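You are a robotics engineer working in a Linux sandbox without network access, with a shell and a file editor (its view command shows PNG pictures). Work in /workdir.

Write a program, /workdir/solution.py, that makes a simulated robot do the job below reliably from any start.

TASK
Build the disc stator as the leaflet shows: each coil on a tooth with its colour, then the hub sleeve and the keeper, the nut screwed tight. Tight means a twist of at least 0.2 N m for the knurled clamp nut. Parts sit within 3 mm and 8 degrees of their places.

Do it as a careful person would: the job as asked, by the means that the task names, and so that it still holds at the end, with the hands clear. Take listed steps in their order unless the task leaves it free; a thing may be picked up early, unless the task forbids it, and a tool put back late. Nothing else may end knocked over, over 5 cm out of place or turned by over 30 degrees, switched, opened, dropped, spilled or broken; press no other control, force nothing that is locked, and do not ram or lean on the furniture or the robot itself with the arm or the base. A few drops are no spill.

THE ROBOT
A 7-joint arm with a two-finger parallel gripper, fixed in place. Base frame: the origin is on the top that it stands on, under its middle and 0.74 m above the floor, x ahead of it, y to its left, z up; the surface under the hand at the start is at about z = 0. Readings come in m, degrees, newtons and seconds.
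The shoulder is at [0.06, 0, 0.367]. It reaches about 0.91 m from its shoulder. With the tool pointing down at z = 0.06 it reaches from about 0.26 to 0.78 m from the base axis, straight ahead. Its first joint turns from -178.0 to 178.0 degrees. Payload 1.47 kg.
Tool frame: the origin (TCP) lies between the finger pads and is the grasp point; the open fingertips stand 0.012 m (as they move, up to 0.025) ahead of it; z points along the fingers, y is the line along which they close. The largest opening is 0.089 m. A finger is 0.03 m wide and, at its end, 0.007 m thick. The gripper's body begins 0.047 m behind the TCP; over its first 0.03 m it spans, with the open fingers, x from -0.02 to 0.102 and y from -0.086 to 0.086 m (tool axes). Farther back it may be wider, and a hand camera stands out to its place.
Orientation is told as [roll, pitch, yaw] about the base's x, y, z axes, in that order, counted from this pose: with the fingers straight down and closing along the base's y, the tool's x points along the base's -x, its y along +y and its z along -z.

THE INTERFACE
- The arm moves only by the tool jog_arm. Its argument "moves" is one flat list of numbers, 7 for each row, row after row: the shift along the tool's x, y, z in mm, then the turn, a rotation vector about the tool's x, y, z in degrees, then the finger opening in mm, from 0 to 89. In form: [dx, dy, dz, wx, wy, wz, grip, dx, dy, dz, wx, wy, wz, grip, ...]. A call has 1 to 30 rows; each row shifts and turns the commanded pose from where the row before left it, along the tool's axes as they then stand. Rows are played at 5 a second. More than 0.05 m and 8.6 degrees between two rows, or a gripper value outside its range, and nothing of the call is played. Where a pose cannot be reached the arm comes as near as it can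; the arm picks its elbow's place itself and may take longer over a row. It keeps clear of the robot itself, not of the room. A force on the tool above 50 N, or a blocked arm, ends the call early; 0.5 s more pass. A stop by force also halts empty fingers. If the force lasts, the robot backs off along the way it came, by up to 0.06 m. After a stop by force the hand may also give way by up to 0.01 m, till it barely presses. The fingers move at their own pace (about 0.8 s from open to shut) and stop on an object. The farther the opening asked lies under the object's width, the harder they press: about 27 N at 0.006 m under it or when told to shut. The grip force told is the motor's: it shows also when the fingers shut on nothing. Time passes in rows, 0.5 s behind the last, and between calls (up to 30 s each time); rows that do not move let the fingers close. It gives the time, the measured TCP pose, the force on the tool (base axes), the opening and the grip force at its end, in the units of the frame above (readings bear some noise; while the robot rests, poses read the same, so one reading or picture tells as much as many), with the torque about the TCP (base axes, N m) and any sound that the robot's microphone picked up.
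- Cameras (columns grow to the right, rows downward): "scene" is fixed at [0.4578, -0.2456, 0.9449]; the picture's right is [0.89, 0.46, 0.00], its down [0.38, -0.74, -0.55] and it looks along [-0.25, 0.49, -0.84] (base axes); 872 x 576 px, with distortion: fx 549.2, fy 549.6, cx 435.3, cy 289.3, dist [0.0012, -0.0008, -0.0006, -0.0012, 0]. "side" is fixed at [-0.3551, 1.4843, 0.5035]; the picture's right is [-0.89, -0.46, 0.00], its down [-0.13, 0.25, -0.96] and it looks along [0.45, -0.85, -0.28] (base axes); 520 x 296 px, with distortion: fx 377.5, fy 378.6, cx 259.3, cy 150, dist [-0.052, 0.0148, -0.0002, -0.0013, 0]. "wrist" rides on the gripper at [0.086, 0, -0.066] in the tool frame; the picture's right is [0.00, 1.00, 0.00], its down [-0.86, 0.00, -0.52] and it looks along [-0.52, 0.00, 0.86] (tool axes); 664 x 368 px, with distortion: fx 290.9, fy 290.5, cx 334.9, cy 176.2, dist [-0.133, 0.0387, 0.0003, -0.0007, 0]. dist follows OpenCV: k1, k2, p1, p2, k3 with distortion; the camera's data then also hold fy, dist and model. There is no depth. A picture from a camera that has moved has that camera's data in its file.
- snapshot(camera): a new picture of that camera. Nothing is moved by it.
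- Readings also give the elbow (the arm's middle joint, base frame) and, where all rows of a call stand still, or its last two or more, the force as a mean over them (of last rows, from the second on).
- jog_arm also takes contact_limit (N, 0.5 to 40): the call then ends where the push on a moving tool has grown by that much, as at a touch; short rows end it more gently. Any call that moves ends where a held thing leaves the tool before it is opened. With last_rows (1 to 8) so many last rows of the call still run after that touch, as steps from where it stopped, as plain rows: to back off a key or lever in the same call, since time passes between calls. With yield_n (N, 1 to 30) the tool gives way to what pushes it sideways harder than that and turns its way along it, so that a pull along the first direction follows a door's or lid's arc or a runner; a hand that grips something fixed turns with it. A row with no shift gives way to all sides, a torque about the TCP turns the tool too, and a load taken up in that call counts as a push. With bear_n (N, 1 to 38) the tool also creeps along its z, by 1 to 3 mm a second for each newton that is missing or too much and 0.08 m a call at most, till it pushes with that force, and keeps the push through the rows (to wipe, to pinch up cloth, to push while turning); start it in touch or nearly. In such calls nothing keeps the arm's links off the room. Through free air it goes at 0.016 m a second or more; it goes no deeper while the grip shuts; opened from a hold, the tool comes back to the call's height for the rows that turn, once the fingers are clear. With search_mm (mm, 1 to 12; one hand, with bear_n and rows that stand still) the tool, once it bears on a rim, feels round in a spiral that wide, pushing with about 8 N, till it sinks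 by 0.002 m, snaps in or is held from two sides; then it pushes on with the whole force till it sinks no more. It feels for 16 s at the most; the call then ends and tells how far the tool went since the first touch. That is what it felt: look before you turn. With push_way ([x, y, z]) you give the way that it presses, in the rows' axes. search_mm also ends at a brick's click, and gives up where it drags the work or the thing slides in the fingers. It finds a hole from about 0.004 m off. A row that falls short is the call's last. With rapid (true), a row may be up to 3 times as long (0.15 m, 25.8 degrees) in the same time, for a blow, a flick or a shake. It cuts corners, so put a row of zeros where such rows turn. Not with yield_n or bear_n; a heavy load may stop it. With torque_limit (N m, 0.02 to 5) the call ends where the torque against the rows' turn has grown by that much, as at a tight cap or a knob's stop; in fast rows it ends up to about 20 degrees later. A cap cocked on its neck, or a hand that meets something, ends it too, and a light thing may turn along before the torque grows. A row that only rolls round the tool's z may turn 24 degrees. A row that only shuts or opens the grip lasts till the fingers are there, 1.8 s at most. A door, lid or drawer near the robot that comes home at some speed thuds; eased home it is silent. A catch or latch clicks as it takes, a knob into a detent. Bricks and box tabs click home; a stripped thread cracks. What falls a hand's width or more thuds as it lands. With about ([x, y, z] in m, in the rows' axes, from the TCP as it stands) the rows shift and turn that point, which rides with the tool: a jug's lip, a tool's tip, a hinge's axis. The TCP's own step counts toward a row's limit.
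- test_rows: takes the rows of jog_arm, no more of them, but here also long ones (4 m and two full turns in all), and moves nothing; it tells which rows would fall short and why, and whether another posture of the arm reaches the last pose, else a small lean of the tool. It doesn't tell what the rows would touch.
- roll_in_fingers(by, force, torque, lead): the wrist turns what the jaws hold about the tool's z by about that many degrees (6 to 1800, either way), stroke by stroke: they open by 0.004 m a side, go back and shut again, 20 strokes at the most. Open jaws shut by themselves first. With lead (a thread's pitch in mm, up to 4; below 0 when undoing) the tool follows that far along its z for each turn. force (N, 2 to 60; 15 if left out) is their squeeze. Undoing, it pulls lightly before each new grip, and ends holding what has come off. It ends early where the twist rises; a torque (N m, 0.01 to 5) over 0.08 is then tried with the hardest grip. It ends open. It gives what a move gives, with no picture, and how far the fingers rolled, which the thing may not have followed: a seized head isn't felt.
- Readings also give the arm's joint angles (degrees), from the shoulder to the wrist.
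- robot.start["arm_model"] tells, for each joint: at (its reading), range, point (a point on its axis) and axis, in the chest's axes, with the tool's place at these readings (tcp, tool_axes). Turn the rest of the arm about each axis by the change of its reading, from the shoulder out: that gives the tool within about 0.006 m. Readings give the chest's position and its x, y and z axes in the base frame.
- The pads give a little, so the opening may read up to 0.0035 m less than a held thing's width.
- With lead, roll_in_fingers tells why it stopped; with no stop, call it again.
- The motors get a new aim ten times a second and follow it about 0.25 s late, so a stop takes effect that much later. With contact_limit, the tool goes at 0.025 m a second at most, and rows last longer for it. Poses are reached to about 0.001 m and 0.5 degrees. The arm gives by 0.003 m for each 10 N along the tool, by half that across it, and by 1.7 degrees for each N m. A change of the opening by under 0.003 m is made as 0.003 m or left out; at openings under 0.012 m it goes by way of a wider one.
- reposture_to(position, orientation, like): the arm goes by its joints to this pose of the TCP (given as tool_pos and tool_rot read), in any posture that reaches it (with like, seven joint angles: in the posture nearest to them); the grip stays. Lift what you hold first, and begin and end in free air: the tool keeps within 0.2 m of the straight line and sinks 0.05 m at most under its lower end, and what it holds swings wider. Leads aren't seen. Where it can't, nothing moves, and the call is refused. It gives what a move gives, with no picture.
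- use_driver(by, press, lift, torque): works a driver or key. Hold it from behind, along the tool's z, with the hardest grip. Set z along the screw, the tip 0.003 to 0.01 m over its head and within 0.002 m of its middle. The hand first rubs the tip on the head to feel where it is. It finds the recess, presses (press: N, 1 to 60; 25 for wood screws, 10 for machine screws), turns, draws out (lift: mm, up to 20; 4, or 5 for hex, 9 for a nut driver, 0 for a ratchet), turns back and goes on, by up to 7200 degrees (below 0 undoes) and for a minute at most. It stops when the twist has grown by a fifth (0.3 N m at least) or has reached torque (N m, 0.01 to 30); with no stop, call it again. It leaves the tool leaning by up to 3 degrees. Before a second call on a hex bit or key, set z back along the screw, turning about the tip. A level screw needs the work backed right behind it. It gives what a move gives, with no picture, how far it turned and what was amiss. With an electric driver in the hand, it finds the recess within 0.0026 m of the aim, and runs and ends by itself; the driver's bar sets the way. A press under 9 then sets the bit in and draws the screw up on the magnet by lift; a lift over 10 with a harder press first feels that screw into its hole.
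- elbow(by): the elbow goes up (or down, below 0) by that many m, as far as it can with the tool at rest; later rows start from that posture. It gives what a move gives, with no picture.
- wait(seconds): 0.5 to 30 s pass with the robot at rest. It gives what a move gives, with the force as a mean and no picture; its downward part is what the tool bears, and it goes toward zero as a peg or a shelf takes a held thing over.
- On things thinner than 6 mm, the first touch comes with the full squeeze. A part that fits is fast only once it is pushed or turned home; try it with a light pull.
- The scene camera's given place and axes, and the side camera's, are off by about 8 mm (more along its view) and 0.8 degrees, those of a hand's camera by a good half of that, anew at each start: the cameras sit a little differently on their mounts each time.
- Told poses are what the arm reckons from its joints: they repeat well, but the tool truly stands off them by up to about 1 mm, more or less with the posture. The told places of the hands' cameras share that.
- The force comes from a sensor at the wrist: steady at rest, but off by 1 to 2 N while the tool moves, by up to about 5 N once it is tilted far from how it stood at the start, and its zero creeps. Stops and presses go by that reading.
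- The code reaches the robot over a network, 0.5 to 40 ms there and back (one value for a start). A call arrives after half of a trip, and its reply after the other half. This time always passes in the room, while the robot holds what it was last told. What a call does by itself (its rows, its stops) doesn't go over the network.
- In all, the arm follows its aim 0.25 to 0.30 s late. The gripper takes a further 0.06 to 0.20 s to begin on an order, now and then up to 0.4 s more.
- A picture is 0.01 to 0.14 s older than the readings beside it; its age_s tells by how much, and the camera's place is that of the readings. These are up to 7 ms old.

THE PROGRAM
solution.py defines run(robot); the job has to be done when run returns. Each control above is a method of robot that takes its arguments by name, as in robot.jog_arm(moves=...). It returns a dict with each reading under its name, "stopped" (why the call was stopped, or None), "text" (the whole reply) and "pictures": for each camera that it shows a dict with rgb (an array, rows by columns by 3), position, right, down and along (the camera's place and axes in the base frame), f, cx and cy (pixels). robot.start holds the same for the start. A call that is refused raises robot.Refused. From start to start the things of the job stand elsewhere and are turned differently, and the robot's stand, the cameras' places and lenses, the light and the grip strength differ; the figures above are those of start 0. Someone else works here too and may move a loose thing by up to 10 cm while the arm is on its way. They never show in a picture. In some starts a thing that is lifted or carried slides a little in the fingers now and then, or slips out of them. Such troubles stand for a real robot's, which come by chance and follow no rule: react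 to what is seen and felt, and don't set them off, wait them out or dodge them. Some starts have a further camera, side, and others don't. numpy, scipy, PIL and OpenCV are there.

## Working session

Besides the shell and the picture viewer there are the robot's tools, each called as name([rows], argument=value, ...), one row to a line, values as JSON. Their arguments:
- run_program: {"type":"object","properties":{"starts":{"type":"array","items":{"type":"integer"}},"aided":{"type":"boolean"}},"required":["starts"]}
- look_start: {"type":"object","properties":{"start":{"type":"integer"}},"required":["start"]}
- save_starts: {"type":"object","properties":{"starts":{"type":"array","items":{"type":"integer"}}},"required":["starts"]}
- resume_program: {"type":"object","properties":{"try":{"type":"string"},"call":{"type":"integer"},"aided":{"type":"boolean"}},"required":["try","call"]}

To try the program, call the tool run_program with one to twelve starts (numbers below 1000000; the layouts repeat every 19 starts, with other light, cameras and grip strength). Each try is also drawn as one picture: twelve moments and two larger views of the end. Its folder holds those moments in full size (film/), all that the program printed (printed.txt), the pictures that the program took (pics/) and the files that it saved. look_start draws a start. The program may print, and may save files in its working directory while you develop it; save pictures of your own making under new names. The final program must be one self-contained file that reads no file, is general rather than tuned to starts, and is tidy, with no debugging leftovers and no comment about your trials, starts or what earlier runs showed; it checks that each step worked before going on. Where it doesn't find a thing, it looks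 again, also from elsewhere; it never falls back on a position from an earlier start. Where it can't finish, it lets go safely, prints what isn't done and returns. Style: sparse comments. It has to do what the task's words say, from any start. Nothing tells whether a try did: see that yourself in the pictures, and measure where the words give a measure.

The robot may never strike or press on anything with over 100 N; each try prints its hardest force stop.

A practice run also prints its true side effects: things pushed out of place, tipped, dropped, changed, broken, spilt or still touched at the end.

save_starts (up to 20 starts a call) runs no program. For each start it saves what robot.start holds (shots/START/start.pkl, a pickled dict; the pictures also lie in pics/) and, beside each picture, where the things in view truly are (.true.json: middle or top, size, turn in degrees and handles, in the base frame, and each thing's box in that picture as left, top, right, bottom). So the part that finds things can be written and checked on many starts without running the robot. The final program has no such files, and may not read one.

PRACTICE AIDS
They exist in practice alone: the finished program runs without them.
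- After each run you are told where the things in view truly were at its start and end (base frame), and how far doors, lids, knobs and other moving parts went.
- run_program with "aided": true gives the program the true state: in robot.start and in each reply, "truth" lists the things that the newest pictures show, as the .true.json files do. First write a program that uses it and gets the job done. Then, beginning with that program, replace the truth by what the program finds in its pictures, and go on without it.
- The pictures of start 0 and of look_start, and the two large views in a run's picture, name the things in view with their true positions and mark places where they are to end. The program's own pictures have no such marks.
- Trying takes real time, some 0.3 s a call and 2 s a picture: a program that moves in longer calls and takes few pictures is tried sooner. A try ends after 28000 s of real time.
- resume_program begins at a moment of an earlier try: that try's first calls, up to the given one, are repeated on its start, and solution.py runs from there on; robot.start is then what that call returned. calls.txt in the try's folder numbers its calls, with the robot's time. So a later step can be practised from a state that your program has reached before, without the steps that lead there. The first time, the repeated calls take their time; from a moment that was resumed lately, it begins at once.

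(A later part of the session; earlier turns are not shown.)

```bash
cd /workdir; cat src/c_view.py src/c_w_find.py src/c_x_fallen.py
```

```text
# ---------------------------------------------------------------- pictures

def chroma(rgb):
    logs = np.log(rgb + 4.0)
    return logs[..., ::2] - logs[..., 1:2]


class Camera:
    """What is known about the wrist camera: the error of its mount and the table's colour in it."""

    def __init__(self):
        self.error = np.eye(4)
        self.table = None

    def learn_table(self, rgb):
        pixels = cv2.resize(rgb[:220], None, fx=0.2, fy=0.2, interpolation=cv2.INTER_AREA).reshape(-1, 3)
        pixels = pixels[pixels[:, 1] > 0.55 * np.percentile(pixels[:, 1], 75)]
        tints = chroma(pixels)
        near = norm(tints[:, None] - tints[None, ::10], axis=2) < 0.025
        common = near.sum(0) > 0.3 * near.sum(0).max()
        greenest = np.argmin(np.where(common, tints[::10].sum(1), np.inf))
        self.table = np.median(pixels[norm(tints - tints[::10][greenest], axis=1) < 0.06], axis=0)


class View:
    def __init__(self, camera, picture, tool, opening):
        self.camera, self.tool = camera, tool
        self.rgb = np.asarray(picture["rgb"], np.float32)
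        self.told = frame(picture["position"], np.array([picture["right"], picture["down"], picture["along"]]).T)
        self.focal = np.array([picture["f"], picture.get("fy", picture["f"])])
        self.centre = np.array([picture["cx"], picture["cy"]])
        self.dist = picture.get("dist", (0.0,) * 5)
        self.hidden = [place(tool, np.array([(x, side * y, z) for z, half, inner, outer in block
                                             for x in (-half, half) for y in (inner, outer)]))
                       for side in (1, -1) for block in finger_blocks(opening)[:3]]
        if camera.table is None:
            camera.learn_table(self.rgb)

    @property
    def pose(self):
        return self.told @ self.camera.error

    def project(self, points, pose=None):
        pose = self.pose if pose is None else pose
        local = (points - pose[:3, 3]) @ pose[:3, :3]
        depth = np.maximum(local[..., 2], 0.005)
        x, y = np.clip(local[..., 0] / depth, -4, 4), np.clip(local[..., 1] / depth, -4, 4)
        k1, k2, p1, p2, k3 = self.dist
        r2 = x * x + y * y
        gain = 1 + r2 * (k1 + r2 * (k2 + r2 * k3))
        bent = np.stack([x * gain + 2 * p1 * x * y + p2 * (r2 + 2 * x * x),
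                         y * gain + 2 * p2 * x * y + p1 * (r2 + 2 * y * y)], -1)
        return np.where(local[..., 2:] > 0.005, bent * self.focal + self.centre, -1000.0)

    def rays(self, step):
        """The lines of sight through a grid of pixels this many apart."""
        pixels = np.mgrid[step / 2:self.rgb.shape[1]:step, step / 2:self.rgb.shape[0]:step].T
        bent = ((pixels - self.centre) / self.focal).reshape(-1, 1, 2)
        plain = cv2.undistortPoints(bent, np.eye(3), np.array(self.dist, float)).reshape(pixels.shape)
        return np.dstack([plain, np.ones(pixels.shape[:2])]) @ self.pose[:3, :3].T

    def clear(self):
        """1 where neither the fingers nor what they hold is in the way."""
        mask = np.ones(self.rgb.shape[:2], np.float32)
        for points in self.hidden:
            cv2.fillConvexPoly(mask, cv2.convexHull(np.round(self.project(points)).astype(np.int32)), 0.0)
        return mask

    @staticmethod
    def sample(image, pixels):
        spots = pixels.astype(np.float32).reshape(len(pixels), -1, 2)
        values = cv2.remap(image, spots, None, cv2.INTER_LINEAR)
        return values.reshape(pixels.shape[:-1] + image.shape[2:])

    def tint(self, rgb):
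        return chroma(rgb) - chroma(self.camera.table)

    def bare(self):
        """1 where the picture shows bare table or floor."""
        red, blue = np.moveaxis(self.tint(cv2.GaussianBlur(self.rgb, (0, 0), 1.5)), -1, 0)
        mask = (red + blue < 0.11) & (red - blue < 0.12) & (blue - red < 0.3)
        return cv2.morphologyEx(mask * self.clear(), cv2.MORPH_OPEN, np.ones((5, 5), np.uint8))

    def strength(self, name, rgb):
        """How much of the named thing's look each pixel has."""
        r, g, b = np.moveaxis(rgb / (self.camera.table * np.float32([1.13, 1, 1.13])), -1, 0)
        if name == "red":
            value = r - g - 1.2 * abs(g - b)
        elif name in ("yellow", "nut"):
            value = g - b - 0.7 * abs(r - g) - 0.04 * g
        elif name == "blue":
            value = 1.5 * (b - np.maximum(r, g))
        elif name == "sleeve":
            value = np.minimum(8 * ((r + b) / 2 - 0.885 * g), g) - 3 * np.maximum(abs(r - b) - 0.06 * g, 0)
        elif name == "keeper":
            value = np.minimum(1 - g, 5 * ((r + b) / (2 * g + 0.01) - 0.885))
        else:
            value = np.minimum(np.maximum.reduce([self.strength(colour, rgb) for colour in COLOURS]), 0.4)
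        return np.maximum(value, 0)

    def area(self, z):
        """Corners of the part of the plane at this height that the picture shows well."""
        spots = np.moveaxis(np.mgrid[-1:1:0.02, -1:1:0.02], 0, -1).reshape(-1, 2) * 1.5 * (self.pose[2, 3] - z)
        spots += self.pose[:2, 3]
        pixels = self.project(np.c_[spots, np.full(len(spots), z)])
        spots = spots[((pixels > 0) & (pixels < self.rgb.shape[1::-1])).all(1)]
        return spots.min(0), spots.max(0)


# ---------------------------------------------------------------- finding and measuring things

def circle(radius, z, count, outward=1):
    return ring(radius, z, count), ring(outward, 0.0, count)


def contours(view, kind, pose):
    """Edges of a part's upper faces, as points and normals that lead off the face; one list a face."""
    if kind.coil:
        inner, outward = coil_edge(0.0, kind.height, 10)
        return [[coil_edge(COIL_RIM, kind.height, 10, 0.0), (inner, -outward)]]
    if kind is NUT and pose[2, 2] < 0:
        return [[circle(kind.face, COLLAR_HEIGHT, 40)], [circle(COLLAR_RADIUS, 0.0, 20), circle(kind.bore, 0.0, 20, -1)]]
    top, outward = circle(kind.face, kind.height, 40)
    bore = circle(kind.bore, kind.height, 20, -1)
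    if kind is not KEEPER:
        return [[(top, outward), bore]]
    eye = (inverse(pose) @ view.pose)[:3, 3] * (1, 1, 0)
    facing = outward @ eye / norm(eye)
    flange = outward * kind.radius + np.outer(facing < 0, (0, 0, 0.003))
    return [[bore], [(flange[facing < 0.6], outward[facing < 0.6])]]


DOTS = np.c_[DOT_CIRCLE * np.cos(TOOTH_ANGLES), DOT_CIRCLE * np.sin(TOOTH_ANGLES), np.full(9, TOOTH_TOP)]


def dot_contours(teeth):
    points, normals = circle(DOT_RADIUS, 0.0, 16)
    return [[(points + DOTS[tooth], normals)] for tooth in teeth]


@lru_cache(maxsize=None)
def stencils(kind, cell):
    """Top views of a part's upper face, or with no kind of the disc's dots, for a range of yaws."""
    half = int((kind.radius + 0.008 if kind else DISC_RADIUS) / cell)
    fine = (np.moveaxis(np.indices((6 * half + 3,) * 2), 0, -1) - 3 * half - 1) * cell / 3
    yaws = range(0, 40, 4) if kind is None else range(0, 360, 12) if kind.coil else [0]
    result = []
    for yaw in rad(yaws):
        spots = fine @ turn((0, 0, yaw))[:2, :2]
        radial = norm(spots, axis=2)
        if kind is None:
            angle = (np.arctan2(spots[..., 1], spots[..., 0]) + rad(20)) % rad(40) - rad(20)
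            spots = radial[..., None] * np.dstack([np.cos(angle), np.sin(angle)])
            dots = norm(spots - (DOT_CIRCLE, 0), axis=2) < DOT_RADIUS
            stencil = 1.5 * dots - 0.5 * (beyond_hole(spots - (TOOTH_CIRCLE, 0)) < 0)
        elif kind.coil:
            stencil = (beyond_hole(spots) > 0) & (beyond_hole(spots) < COIL_RIM) & (radial < kind.radius - 0.001)
        else:
            stencil = (radial < kind.radius) & (radial > kind.bore * (kind is not KEEPER))
        result.append((yaw, cv2.resize(stencil.astype(np.float32), (2 * half + 1,) * 2, interpolation=cv2.INTER_AREA)))
    return result


def match(view, kind, near=None, within=0.0, base=0.0, least=0.5, most=6):
    """Poses at which the picture looks like that part (or the disc) standing at height base."""
    z = base + (TOOTH_TOP if kind is None else 0.003 if kind is KEEPER else kind.height)
    cell = 0.001 if view.pose[2, 3] < 0.25 and kind not in (None, KEEPER) else 0.002
    shapes = stencils(kind, cell)
    half = len(shapes[0][1]) // 2
    low, high = view.area(z) if near is None else (near[:2, 3] - within, near[:2, 3] + within)
    low, high = low - (half + 1) * cell, high + (half + 1) * cell
    spots = np.moveaxis(np.mgrid[low[0]:high[0]:cell, low[1]:high[1]:cell, z:z + 1][..., 0], 0, -1)
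    image = view.strength(kind.name if kind else "dots", cv2.GaussianBlur(view.rgb, (0, 0), 0.8)) * view.clear()
    image = view.sample(image.astype(np.float32), view.project(spots))
    image += np.random.default_rng(0).normal(0, 0.02, image.shape).astype(np.float32)
    scores = np.array([cv2.matchTemplate(image, stencil, cv2.TM_CCOEFF_NORMED) for _, stencil in shapes])
    best, found = scores.max(0), []
    while len(found) < most and best.max() > least:
        i, j = np.unravel_index(best.argmax(), best.shape)
        found.append((best[i, j], flat(*spots[i + half, j + half, :2], shapes[scores[:, i, j].argmax()][0], base)))
        cv2.circle(best, (int(j), int(i)), int(half * 0.9), 0.0, -1)
    return found


def trace(view, faces, pose, reach):
    """Looks along each edge point's normal for where the colour of its face ends."""
    steps = np.arange(-reach - 3, reach + 3.01, 0.25)
    clear, found = view.clear(), []
    for face in faces:
        points, normals = (np.vstack(arrays) for arrays in zip(*face))
        pixels = view.project(place(pose, points))
        along = view.project(place(pose, points + 1e-4 * np.cross((0, 0, 1), normals))) - pixels
        along /= np.maximum(norm(along, axis=1, keepdims=True), 1e-9)
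        inside = view.project(place(pose, points - 0.0025 * normals))
        across = along[:, ::-1] * (1, -1)
        across *= np.sign((across * (pixels - inside)).sum(1, keepdims=True))
        shown = view.sample(clear, inside) > 0.5
        shown &= ((pixels > reach + 3) & (pixels < np.array(clear.shape[::-1]) - reach - 4)).all(1)
        if shown.sum() < 6:
            continue
        lines = pixels[:, None] + steps[:, None] * across[:, None]
        profile = np.mean([view.sample(view.rgb, lines + shift * along[:, None]) for shift in (-1, 0, 1)], axis=0)
        colours = view.sample(view.rgb, inside)
        colour = np.median(colours[shown], axis=0) if reach > 3 else median_filter(colours, (3, 1))[:, None]
        unlike = norm(gaussian_filter1d(profile, 2.0, axis=1) - colour, axis=2)
        rise = unlike[:, 16:-8] - unlike[:, 8:-16]
        before, after = unlike[:, 2:-22], unlike[:, 22:-2]
        peak = np.zeros(rise.shape, bool)
        peak[:, 1:-1] = (rise[:, 1:-1] >= rise[:, :-2]) & (rise[:, 1:-1] > rise[:, 2:])
        merit = peak * rise * np.exp(-(2 * before / (after + 1)) ** 2)
        pick = merit.argmax(1)
        weight = np.clip(merit.max(1) / 15 - 0.15, 0, 1)
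        found.append([array[shown] for array in (points, pixels + steps[12:-12][pick, None] * across, across, weight)])
    return [np.concatenate(arrays) for arrays in zip(*found)]


@dataclass
class Fit:
    pose: np.ndarray
    quality: float = 0.0
    edges: list = None


def misfit(view, edges, pose, camera_pose=None):
    points, pixels, across, _ = edges
    return ((view.project(place(pose, points), camera_pose) - pixels) * across).sum(1)


def fit(view, faces, guess, spread, slack=0.003):
    """Refines a pose on the picture's edges; spread tells how far each of its six values may stray."""
    six, edges, quality = np.zeros(6), None, 0.0
    widest = max(4.0, slack * view.focal[0] / norm(view.pose[:3, 3] - guess[:3, 3]))
    for reach in [*np.round(np.geomspace(widest, 2, 3 + int(widest / 5))), 2]:
        edges = trace(view, faces, guess @ nudge(six), reach)
        if not edges:
            return Fit(guess)
        for _ in range(4):
            error = misfit(view, edges, guess @ nudge(six))
            slopes = np.array([misfit(view, edges, guess @ nudge(six + step)) - error for step in 1e-5 * np.eye(6)]) / 1e-5
            weight = edges[3] / (1 + (error / (0.3 * reach)) ** 2) ** 2
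            six -= np.linalg.solve((slopes * weight) @ slopes.T + np.diag(spread ** -2.0),
                                   (slopes * weight) @ error + six * spread ** -2.0)
        agree = (abs(misfit(view, edges, guess @ nudge(six))) < 1.0) & (edges[3] > 0.1)
        quality = agree.sum() / max(len(agree), 0.7 * sum(len(points) for face in faces for points, _ in face))
    return Fit(guess @ nudge(six), quality, edges)


STANDING = np.array([0.02, 0.02, 1e-5, 1e-4, 1e-4, 0.5])
LOOSE = np.array([0.02, 0.02, 0.005, 0.02, 0.02, 0.5])


def bare_around(view, bare, kind, pose):
    """The share of a line round the part's silhouette that shows bare table."""
    pixels = view.project(place(pose, outline(kind)))
    hull = cv2.convexHull(pixels.astype(np.float32))[:, 0]
    line = np.vstack([np.linspace(a, b, int(norm(b - a)) + 2) for a, b in zip(hull, np.roll(hull, 1, 0))])
    away = line - pixels.mean(0)
    line += away * (0.15 + 5 / norm(away, axis=1, keepdims=True))
    return view.sample(bare, line).sum() / max(view.sample(view.clear(), line).sum(), 0.6 * len(line))


def find_parts(view, kind, near=None, within=0.0):
    """Parts of one kind that stand on the table in this picture, best first."""
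    bare, parts = view.bare(), []
    for likeness, pose in match(view, kind, near, within):
        around = bare_around(view, bare, kind, pose)
        if around > 0.3:
            result = fit(view, contours(view, kind, pose), pose, STANDING)
            parts.append(Part(kind, result.pose, likeness * result.quality * min(1.0, 0.4 + around)))
    return sorted(parts, key=lambda part: -part.score)


def dot_colours(view, disc):
    """For each tooth, how strongly its dot shows each colour; zeros where it is hidden."""
    pixels = view.project(place(disc, (DOTS[:, None] + ring(0.003, 0.0, 8)).reshape(-1, 3)))
    rgb, clear = view.sample(view.rgb, pixels), view.sample(view.clear(), pixels)
    return np.array([np.percentile((view.strength(name, rgb) * clear).reshape(9, 8), 20, axis=1) for name in COLOURS]).T


def fit_disc(view, guess, spread):
    teeth = np.flatnonzero(dot_colours(view, guess).max(1) > 0.1)
    return fit(view, dot_contours(teeth), guess, spread) if len(teeth) >= 3 else Fit(guess)


def find_disc(view, near=None, within=0.0):
    """The best fit of the disc in this picture, its yaw known up to a tooth."""
    fits = [Fit(np.eye(4))]
    for _, pose in match(view, None, near, within, least=0.15, most=3):
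        result = fit_disc(view, pose, LOOSE)
        if result.edges:
            result.quality *= len(result.edges[0]) / 144
            fits.append(result)
    return max(fits, key=lambda result: result.quality)


# ---------------------------------------------------------------- parts that have fallen anyhow

HUES = {"red": (-3, 15), "copper": (-37, 16), "yellow": (-73, 15), "nut": (-77, 17), "blue": (114, 28)}
MISLEADS = {"red": ("red", "copper"), "yellow": ("yellow", "nut", "copper"), "blue": ("blue", "copper"),
            "sleeve": ("sleeve",), "keeper": ("keeper",), "nut": ("nut", "yellow")}


@lru_cache(maxsize=None)
def skin(kind):
    """A part's surface about its middle: for each look, points and their normals scaled by area."""
    half, up = kind.height / 2, np.array([0.0, 0.0, 1.0])

    def face(points, area):
        return points, np.tile(np.sign(points[0, 2]) * up * area / len(points), (len(points), 1))

    def wall(points, normals, area):
        return points, normals * area / len(points)

    def rim(radius, z):
        points, outward = circle(radius, z, 24)
        return wall(points, outward + np.sign(z) * up, 2.6)

    if kind.coil:
        patches = {kind.name: [face(coil_edge(COIL_RIM / 2, z, 6, 0.0)[0], 7.0) for z in (half, -half)],
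                   "copper": [wall(*coil_edge(COIL_WALL, z, 5, 0.0), 8.0) for z in (0.005, -0.005)]}
    else:
        ends = {SLEEVE: [(half, kind.face), (-half, kind.face)], KEEPER: [(half, kind.face)],
                NUT: [(half, kind.face), (-half, COLLAR_RADIUS)]}[kind]
        patches = {kind.name: [face(ring(radius - inset, z, 12), 190 * radius) for z, radius in ends
                               for inset in (0.002, radius - 0.0075)]
                   + [wall(*circle(kind.face, z, 16), 8.0) for z in (half - 0.003, 0.006 - half)],
                   "bore": [face(ring(kind.bore / 2, z, 4), 1.5) for z, _ in ends],
                   "edge": [face(ring(kind.bore, z, 16), 2.0) for z, _ in ends] + [rim(radius, z) for z, radius in ends]}
    if kind is NUT:
        patches["nut"] += [wall(*circle(COLLAR_RADIUS, 0.001 - half, 16), 4.0)]
        patches["edge"] += [rim(kind.face, COLLAR_HEIGHT - half)]
    if kind is KEEPER:
        patches["keeper"] += [face(ring(radius, 0.003 - half, 20), -12.0) for radius in (0.027, 0.039)]
        patches["edge"] += [face(ring(kind.radius, 0.002 - half, 40), -30.0)]
    return {look: [np.vstack(arrays) for arrays in zip(*parts)] for look, parts in patches.items()}


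def odds(view, look):
    """For each pixel, from -1 to 1, whether it has this look."""
    rgb = cv2.GaussianBlur(view.rgb, (0, 0), 0.8)
    red, blue = np.moveaxis(view.tint(rgb) - np.float32([0.13, 0.12]), -1, 0)
    vivid, light = np.hypot(red, blue), np.log((rgb[..., 1] + 4) / view.camera.table[1])
    if look in HUES:
        hue, width = rad(HUES[look])
        value = np.minimum(2.5 - 2.5 * abs(wrap(np.arctan2(blue, red) - hue)) / width, (vivid - 0.17) / 0.08)
    elif look == "sleeve":
        value = np.minimum((0.09 - vivid) / 0.03, (light + 0.25) / 0.15)
    elif look == "keeper":
        value = np.minimum((0.10 - vivid) / 0.03, (-0.3 - light) / 0.15)
    elif look == "bore":
        value = (-0.6 - light) / 0.2
    else:
        slopes = np.gradient(cv2.GaussianBlur(np.log(rgb + 4), (0, 0), 1.2), axis=(0, 1))
        value = np.tanh(norm(slopes, axis=(0, 3)) / 0.08) * 2 - 1
    return (np.clip(value, -1, 1) * view.clear()).astype(np.float32)


class Evidence:
    """What several pictures tell about where a part lies."""

    def __init__(self, views, kind, room):
        self.kind, self.room, self.images = kind, room, {}
        for view in views:
            sight = room.open_sight(view)
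            images = self.images[view] = {look: odds(view, look) * sight for look in skin(kind)}
            for looks, points in room.lookalikes():
                pixels, mask = view.project(points), np.ones(view.rgb.shape[:2], np.float32)
                if pixels.min() > -999:
                    cv2.fillConvexPoly(mask, cv2.convexHull(pixels.astype(np.int32)), 0.0)
                for look in set(looks) & set(images):
                    np.minimum(images[look], mask, out=images[look])

    def agreement(self, views, middles):
        """For each pose of the part's middle, how much of its surface looks right, and how much is in view."""
        right, shown = np.zeros(len(middles)), np.full(len(middles), 1e-6)
        for view in views:
            for look, (points, normals) in skin(self.kind).items():
                rays = place(middles, points)
                values = view.sample(self.images[view][look], view.project(rays))
                rays = view.pose[:3, 3] - rays
                rays /= norm(rays, axis=2, keepdims=True)
                turned = normals @ np.swapaxes(middles[:, :3, :3], 1, 2)
                facing = np.maximum((turned * rays).sum(2), 0)
                if look in ("sleeve", "nut"):  # metal hides its colour where it mirrors what is below
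                    facing *= 2 * facing * turned[..., 2] / (normals ** 2).sum(1) > rays[..., 2] + 0.1
                right, shown = right + (facing * values).sum(1), shown + facing.sum(1)
        return right, shown

    def spots(self, near, within):
        """The likeliest places for the part's middle: some over the disc, some over the table."""
        spots = np.moveaxis(np.mgrid[-within:within:0.004, -within:within:0.004, 0.01:0.07:0.01], 0, -1) + (*near, 0)
        votes, voters = 0.0, 1.0
        for view, images in self.images.items():
            image = np.maximum(np.maximum(images[self.kind.name], images.get("copper", 0)), 0)
            blur = 0.35 * self.kind.radius * view.focal[0] / view.pose[2, 3]
            shares = view.sample(np.dstack([cv2.GaussianBlur(image, (0, 0), blur), view.clear()]), view.project(spots))
            votes, voters = votes + np.sqrt(shares[..., 0]), voters + shares[..., 1]
        votes *= self.room.tabletop()[self.room.index(spots)] * (norm(spots, axis=3) < 0.88) / voters
        found, over_disc = [], norm(spots[..., :2] - self.room.disc[:2, 3], axis=3) < DISC_RADIUS
        for share in (votes * over_disc, votes * ~over_disc):
            for _ in range(3):
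                if share.max() > 0.1:
                    found.append(spots[np.unravel_index(share.argmax(), share.shape)])
                    share[norm(spots[..., :2] - found[-1][:2], axis=3) < self.kind.radius + 0.02] = 0
        return found

    def best(self, spot, seed=0):
        """The part that best explains the pictures near this spot, found by breeding poses."""
        random, kind = np.random.default_rng(seed), self.kind
        views = [view for view in self.images if view.sample(view.clear(), view.project(spot[None]))[0] > 0.5]
        middles = np.tile(frame(spot), (4000, 1, 1))
        middles[:, :3, :3] = Rotation.random(len(middles), random_state=seed).as_matrix()
        for size in np.geomspace(1.0, 0.04, 16):
            fresh = slice(0 if size == 1 else 60, None)
            count = len(middles[fresh])
            middles[fresh, :3, 3] += random.normal(0, 0.007 * size, (count, 3))
            middles[fresh, :3, :3] @= Rotation.from_rotvec(random.normal(0, 0.4 * size, (count, 3))).as_matrix()
            right, shown = self.agreement(views, middles)
            body = place(middles, outline(kind) - (0, 0, kind.height / 2)).reshape(-1, 3)
            sunk = -np.minimum(body[:, 2], self.room.stator_distance(body)).reshape(len(middles), -1).min(1)
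            unlikely = 250 * np.maximum(sunk - 0.001, 0) + (kind is KEEPER) * np.maximum(0.6 - middles[:, 2, 2], 0) * 5
            order = np.argsort(unlikely - right / (shown + 1400 * kind.radius * len(views)))
            middles = np.tile(middles[order[:60]], (10, 1, 1))
        middle = middles[0] if middles[0, 2, 2] > 0 or kind in (KEEPER, NUT) else middles[0] @ frame(rotation=FLIP)
        return Part(kind, middle @ frame((0, 0, -kind.height / 2)), right[order[0]] / shown[order[0]], fallen=True)
```

```bash
cd /workdir; cat src/d_room.py src/e_grasp.py
```

```text
# ---------------------------------------------------------------- the room

def over_plate(spots, margin):
    return ((spots > PLATE[0, :2] - margin) & (spots < PLATE[1, :2] + margin)).all(-1)


class Room:
    """Free space as the pictures have proved it; whatever is unproved counts as an obstacle."""
    CELL, CORNER, SIZE = 0.005, np.array([-0.7, -1.0]), (360, 400)
    LEVELS = (0.0, 0.03, 0.06, 0.12, 0.20, 0.30)

    def __init__(self):
        self.cells = np.moveaxis(np.indices(self.SIZE), 0, -1) * self.CELL + self.CORNER
        self.free = np.zeros((len(self.LEVELS), *self.SIZE), bool)
        self.table = np.zeros(self.SIZE, bool)
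        self.gaps = None
        self.leaflet = None
        self.disc = None
        self.parts = []
        self.fitted = []

    def carve(self, view):
        bright = cv2.blur(view.rgb[..., 1], (5, 5)) > 0.65 * view.camera.table[1]
        layers = np.dstack([view.bare(), bright]).astype(np.float32)
        distance = norm(self.cells - view.pose[:2, 3], axis=2)
        for level, z in enumerate(self.LEVELS):
            if z < view.pose[2, 3] - 0.08:
                seen = view.sample(layers, view.project(np.dstack([self.cells, np.full(self.SIZE, z)]))) > 0.9
                seen &= distance[..., None] < 2.2 * (view.pose[2, 3] - z)
                self.free[level:] |= seen[..., 0]
                self.table |= seen.all(2) & (level == 0)
        self.gaps = None

    def index(self, points):
        cell = np.round((points[..., :2] - self.CORNER) / self.CELL).astype(int)
        return np.clip(cell[..., 0], 0, self.SIZE[0] - 1), np.clip(cell[..., 1], 0, self.SIZE[1] - 1)

    def find_leaflet(self):
        """Finds the leaflet's foot: a straight edge of its width with bare table ahead and at both ends."""
        table = self.free[0].astype(np.float32)
        half = LEAFLET_WIDTH / 2
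        spots = np.moveaxis(np.indices((340, 340)), 0, -1) * self.CELL - 0.85

        def mean(total, u0, u1, v0, v1):
            u0, u1, v0, v1 = (60 + int(round(value / self.CELL)) for value in (u0, u1, v0, v1))
            box = [total[u:u + 340, v:v + 340] for u in (u0, u1) for v in (v0, v1)]
            return (box[0] - box[1] - box[2] + box[3]) / ((u1 - u0) * (v1 - v0))

        best = 0.0
        for yaw in rad(np.arange(-180, 180, 2.0)):
            world = spots @ turn((0, 0, yaw))[:2, :2].T + (0.2, 0.0)
            total = cv2.integral(np.pad(table[self.index(world)], 60))
            ahead = mean(total, -0.015, 0, -half, half)
            foot = 1 - mean(total, 0, 0.015, -half, half)
            body = 1 - mean(total, 0.015, LEAFLET_RIDGE, -half, half)
            ends = [mean(total, 0, 0.02, v, v + 0.05) for v in (-half - 0.05, half)]
            score = ahead * foot * body ** 2 * np.minimum(*ends) ** 0.3 * (ends[0] + ends[1]) ** 0.1
            plate = cv2.integral(np.pad(over_plate(world, -0.02).astype(np.float32), 60))
            score *= mean(plate, 0, LEAFLET_RIDGE, -half, half) < 0.01
            if score.max() > max(best, 0.62):
                best = score.max()
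                spot = world[np.unravel_index(score.argmax(), score.shape)]
                self.leaflet = flat(*spot, yaw) @ frame((-self.CELL / 2, -self.CELL / 2, 0))
        self.gaps = None
        return best

    def leaflet_distance(self, points):
        u, v, z = np.moveaxis(place(inverse(self.leaflet), points), -1, 0)
        face = (LEAFLET_RIDGE * z - LEAFLET_TOP * u) / np.hypot(LEAFLET_RIDGE, LEAFLET_TOP)
        return np.maximum.reduce([face, abs(v) - LEAFLET_WIDTH / 2, u - LEAFLET_DEPTH, z - LEAFLET_TOP])

    def excuse(self, pose, radius, levels=None):
        """Takes a known thing out of the map, as it has a model of its own."""
        self.free[:levels, norm(self.cells - pose[:2, 3], axis=2) < radius] = True
        self.gaps = None

    def measure_gaps(self):
        known = over_plate(self.cells, 0.025)
        if self.leaflet is not None:
            known |= self.leaflet_distance(np.dstack([self.cells, np.zeros(self.SIZE)])) < 0.02
        self.gaps = []
        for z, free in zip(self.LEVELS, self.free):
            speck = np.ones((3, 3) if z < 0.1 else (13, 13), np.uint8)
            blocked = cv2.morphologyEx((~free & ~known).astype(np.uint8), cv2.MORPH_OPEN, speck)
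            self.gaps.append(cv2.distanceTransform(1 - blocked, cv2.DIST_L2, 5) * self.CELL)

    def fixed_distance(self, points):
        """Distance to the leaflet and to all that is not known to be free."""
        if self.gaps is None:
            self.measure_gaps()
        cell, z = self.index(points), points[:, 2]
        distances = [np.maximum(gap[cell], z - top) for gap, top in zip(self.gaps, self.LEVELS[1:] + (9.0,))]
        if self.leaflet is not None:
            distances.append(self.leaflet_distance(points) - 0.003)
        return np.minimum.reduce(distances)

    def distance(self, points, disc="rough", skip=None):
        """Distance to everything, with the disc as a "rough" drum, "fine" with all that is on it, or left out."""
        distance = self.fixed_distance(points)
        outside = np.maximum(PLATE[0] - points, points - PLATE[1])
        distance = np.minimum(distance, norm(np.maximum(outside, 0), axis=1) + np.minimum(outside.max(1), 0))
        pillars = list(PILLARS)
        if disc == "rough" and self.disc is not None:
            x, y = self.disc[:2, 3]
            pillars += [(x, y, DISC_RADIUS, TOOTH_TOP), (x, y, 0.018, STUD_TOP)]
        elif disc == "fine":
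            distance = np.minimum(distance, self.stator_distance(points))
        for x, y, radius, top in pillars:
            aside = np.hypot(points[:, 0] - x, points[:, 1] - y) - radius
            distance = np.minimum(distance, np.maximum(aside, points[:, 2] - top))
        return np.minimum(distance, parts_distance([part for part in self.parts if part is not skip], points))

    def seated(self):
        return [Part(kind, self.seat(kind, slot)) for kind, slot in self.fitted]

    def stator_distance(self, points):
        return np.minimum(disc_distance(self.disc, points), parts_distance(self.seated(), points))

    def lookalikes(self):
        """The known things as (looks, points), which a fallen part must not be taken for."""
        known = [(MISLEADS[part.kind.name], place(part.pose, outline(part.kind))) for part in self.parts + self.seated()]
        known += [((*COLOURS, "nut"), place(self.disc, dot + ring(DOT_RADIUS + 0.001))) for dot in DOTS]
        return known

    def open_sight(self, view):
        """1 for each pixel whose line of sight meets nothing known or unproved but the stator."""
        eye, rays = view.pose[:3, 3], view.rays(4)
        drops = np.linspace(0.005, min(eye[2], LEAFLET_TOP), 22)[:, None, None] - eye[2]
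        points = eye + rays * (drops / np.minimum(rays[..., 2], -0.05))[..., None]
        free = self.distance(points.reshape(-1, 3), None).reshape(points.shape[:3]).min(0) > 0.002
        return cv2.resize(cv2.erode(free.astype(np.float32), np.ones((5, 5), np.uint8)), view.rgb.shape[1::-1])

    @staticmethod
    def hidden(tool, points):
        """The share of these points that the robot's plate hides from the wrist camera."""
        rays = np.linspace(points, place(tool, CAMERA[None]), 30)
        return ((rays > PLATE[0]) & (rays < PLATE[1])).all(2).any(0).mean()

    def seat(self, kind, slot, disc=None):
        """Where a part belongs; slot is the tooth for a coil and a free angle for the others."""
        disc = self.disc if disc is None else disc
        if kind.coil:
            return disc @ flat(0, 0, TOOTH_ANGLES[slot]) @ flat(TOOTH_CIRCLE, 0, 0, kind.seat)
        return disc @ flat(0, 0, slot, kind.seat)

    def tabletop(self):
        """1 for each cell of the table, also under the disc and under small things."""
        table = self.table | (norm(self.cells - self.disc[:2, 3], axis=2) < DISC_RADIUS + 0.02)
        return cv2.morphologyEx(table.astype(np.uint8), cv2.MORPH_CLOSE, np.ones((21, 21), np.uint8))

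    def open_table(self):
        """For each cell, how far it is from there to the nearest thing or edge of the table."""
        table = self.tabletop()
        space = cv2.distanceTransform(table, cv2.DIST_L2, 5) * self.CELL
        spots = self.cells[table > 0]
        things = [self.distance(np.c_[spots, np.full(len(spots), z)]) for z in (0.01, 0.09)]
        things[1] = np.where(things[1] < 0.02, 0.0, np.inf)
        space[table > 0] = np.minimum.reduce([space[table > 0] - 0.02, *things])
        return space

    def clearance(self, poses, points, **options):
        """For each tool pose, the least room around the given tool points and the arm; -1 if out of reach."""
        poses = np.reshape(poses, (-1, 4, 4))
        balls, elbow, span = arm_balls(poses)
        hand = self.distance(place(poses, points).reshape(-1, 3), **options).reshape(len(poses), -1).min(1)
        arm = self.fixed_distance(balls.reshape(-1, 3)).reshape(len(poses), -1).min(1) - 0.05
        if self.leaflet is not None:  # a wall may stand right behind it
            arm = np.minimum(arm, LEAFLET_DEPTH - 0.04 - place(inverse(self.leaflet), elbow)[:, 0])
        return np.where((span > 0.135) & (span < 0.644), np.minimum(hand, arm), -1.0)

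    def route(self, start, goal, points, carrying=False):
        """The cheapest chain of polar poses from start to goal with room to spare, or None.

        A part is carried low and over bare table as far as that can be done."""
        ends = self.clearance(pose_at([start, goal]), points)
        nodes, margins = [start, goal], list(np.minimum(0.015, ends - 0.002))
        for end in (start, goal):
            for height in {end[2], *(z for z in (0.075, 0.11, 0.16, 0.38) if z > end[2] + 0.01)}:
                for reach in {end[1], end[1] + 0.05, max(end[1] - 0.08, 0.2), 0.2, 0.3, 0.42}:
                    nodes += [np.r_[end[0], reach, height, end[3:]], np.r_[end[0], reach, height, 0, 0, 0]]
                for shift in (-0.07, 0.07):
                    nodes.append(np.r_[end[0] + shift / end[1], end[1], height, end[3] + shift / end[1], end[4:]])
            nodes += [polar_of(pose_at(end)[0] @ frame((0, 0, -back))) for back in (0.05, 0.12)]
            for spot in place(self.disc, ring(DISC_RADIUS + 0.06, 0.0, 12)) if carrying else ():
                nodes += [np.r_[polar_of(frame(spot))[:2], height, end[3:]] for height in (start[2], goal[2] + 0.005)]
        room = self.clearance(pose_at(nodes[2:]), points)
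        nodes = np.array(nodes[:2] + [node for node, free in zip(nodes[2:], room) if free > 0.009])
        margins += list(np.minimum(0.015, room[room > 0.009] - 0.002))

        first, change = nodes[:, None], nodes[None] - nodes[:, None]
        middle = first + change / 2
        length = norm([change[..., 0] * middle[..., 1], change[..., 1], change[..., 2]], axis=0)
        plain = length + 0.2 * (abs(change[..., 0] - change[..., 3]) + norm(change[..., 4:], axis=2)) + 0.1
        cost = plain.copy()
        if carrying:
            bearing, reach = (first[..., i] + np.linspace(0.03, 0.97, 16)[:, None, None] * change[..., i] for i in (0, 1))
            below = np.stack([SHOULDER[0] + reach * np.cos(bearing), reach * np.sin(bearing)], -1)
            risk = np.clip(1.3 - self.open_table() / 0.035, 0, 1)[self.index(below)].mean(0)
            cost += length * (12 * np.maximum(middle[..., 2] - 0.05, 0) + 8 * risk)

        queue, done = [(0.0, 0.0, (0,))], set()
        while queue:
            _, spent, chain = heapq.heappop(queue)
            last = chain[-1]
            if last in done:
                continue
            if len(chain) > 1:
                room = self.clearance(sweep(nodes[chain[-2]], nodes[last], 0.015, rad(8)), points)
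                if room.min() < min(margins[chain[-2]], margins[last]):
                    continue
            if last == 1:
                return nodes[list(chain[1:])]
            done.add(last)
            for other in set(range(len(nodes))) - done:
                total = spent + cost[last, other]
                if len(chain) < 6 or other == 1:
                    heapq.heappush(queue, (total + (other != 1) * 1.3 * plain[other, 1], total, chain + (other,)))
        return None


# ---------------------------------------------------------------- grasps

@dataclass(frozen=True, eq=False)
class Grasp:
    pose: np.ndarray  # the tool in the part's frame
    width: float
    awkward: float

    @property
    def plain(self):
        return self.awkward == 0


@lru_cache(maxsize=None)
def grasps(kind):
    """Ways to take a standing part. A coil goes by its parallel sides, or by a slanted side and a corner."""
    if kind.coil:
        axes = [(0.0, (0.0, 0.0), kind.width)]
        axes += [(side * rad(110), (0.0064, -side * 0.003), 0.047) for side in (1, -1)]
    else:
        axes = [(angle, (0.0, 0.0), kind.width) for angle in rad(np.arange(0, 180, 15))]
    result = []
    for axis, middle, width in axes:
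        for heading in (axis + np.pi / 2, axis - np.pi / 2):
            for pitch in rad([0, 8, -8, 16, -16, 24, -24, 32, -32, 40, -40]):
                rotation = turn((0, 0, heading)) @ FLIP @ turn((0, pitch, 0))
                lowest = 0.005 if kind is NUT else 0.006 if kind is KEEPER else 0.008 - 0.004 * abs(pitch)
                position = np.r_[middle, 0.0] - 0.011 * rotation[:, 2]
                position[2] = lowest + tip_ahead(width) * np.cos(pitch) + 0.015 * abs(np.sin(pitch))
                result.append(Grasp(frame(position, rotation), width, 0.7 * (width != kind.width) + 2.0 * abs(pitch)))
    return result


@lru_cache(maxsize=None)
def tight_grasps(kind):
    """Further ways to take a part that is hemmed in or has fallen: from any side, off centre, high up or crosswise."""
    pitches = np.outer([20, 35, 48, 90] + [125, 130] * (kind is NUT), (1, -1))
    points = outline(kind) if kind.coil else ring(kind.width / 2, 0.0, 24)
    result = []
    for heading in rad(np.arange(0, 360, 15)):
        along, across = (points @ turn((0, 0, heading))).T[:2]
        width, middle = np.ptp(across), (across.max() + across.min()) / 2
        ends = np.mean([along[side * across > (side * across).max() - 0.001].mean() for side in (1, -1)])
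        for pitch, aside, high in product(rad([0, *pitches.flat]), (0, 0.006, -0.006, 0.011, -0.011), (False, True)):
            rotation = turn((0, 0, heading)) @ FLIP @ turn((0, pitch, 0))
            touch = turn((0, 0, heading)) @ (ends, middle, kind.height - (0.004 if high else 0.009))
            pose = frame(touch - rotation @ (aside, 0, tip_ahead(width) - 0.004), rotation)
            if place(pose, hand(width))[:, 2].min() > 0.004 or abs(pitch) > rad(80) and kind is not KEEPER and not high:
                result.append(Grasp(pose, width, 1.3 + 60 * (width - kind.width) + abs(pitch) + 50 * abs(aside) + 0.4 * high))
    return result


@lru_cache(maxsize=None)
def resting(kind, grasp):
    """The most upright pose in which a grasp can let a part go on the table; from 50 degrees it tips onto its foot."""
    for tilt in rad([0, 35, -35, 42, -42, 49, -49, 90, -90, 100, -100, 180]):
        rest = frame(rotation=turn(tilt * grasp.pose[:3, 1]))
        tool = rest @ grasp.pose
        foot, tips = place(rest, outline(kind))[:, 2].min(), place(tool, hand(grasp.width))[:, 2].min() - 0.0025
        if tool[2, 2] < -0.55 and tips > foot - 0.005:
            return raised(rest, -min(foot, tips))
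    return None


def hand(opening, kind=None, held=None):
    """Points of the hand and, if given, of the part that it holds."""
    points = hand_points(round(1000 * opening))
    return points if kind is None else np.vstack([points, place(held, outline(kind))])


def hooks(part):
    """Tool poses in which a corner of the shut fingertips dips into a part's hole."""
    body = place(part.pose, outline(part.kind))
    hole = np.r_[body.mean(0)[:2], body[:, 2].max() - 0.007]
    corners = np.array([(x, y, tip_ahead(0.0)) for x in (-0.015, 0.015) for y in (-0.008, 0.008)])
    poses = []
    for heading, lean, roll in product(rad(np.arange(0, 360, 15)), rad([22, 30, 38, 48]), rad(np.arange(0, 360, 15))):
        if abs(np.sin(2 * roll)) > 0.1:
            rotation = turn((0, 0, heading)) @ turn((0, lean, 0)) @ turn((0, 0, roll)) @ FLIP
            poses.append(frame(hole - min(corners @ rotation.T, key=lambda corner: corner[2]), rotation))
    return np.array(poses)


def shows_top(tool, part):
    """Whether from this tool pose the wrist camera sees a standing part's top well."""
    sight = tool[:3, :3] @ CAMERA + tool[:3, 3] - part.pose[:3, 3] - (0, 0, part.kind.height)
    return (not part.fallen and sight[2] > 0.4 * norm(sight[:2])
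            and Room.hidden(tool, place(part.pose, outline(part.kind))) < 0.2)


def strain(pose, room):
    """What speaks against a tool pose that has this much room; infinite if it cannot be used."""
    twist = abs(polar_of(pose)[3])
    if room < 0.001 or twist > MAX_TWIST:
        return np.inf
    span = arm_balls(pose[None])[2][0]
    return 120 * max(0.012 - room, 0) + 1000 * max(0.003 - room, 0) + 0.1 * twist + 1.5 * max(twist - rad(120), 0) + 60 * max(span - 0.63, 0) + 20 * max(0.18 - span, 0)
```

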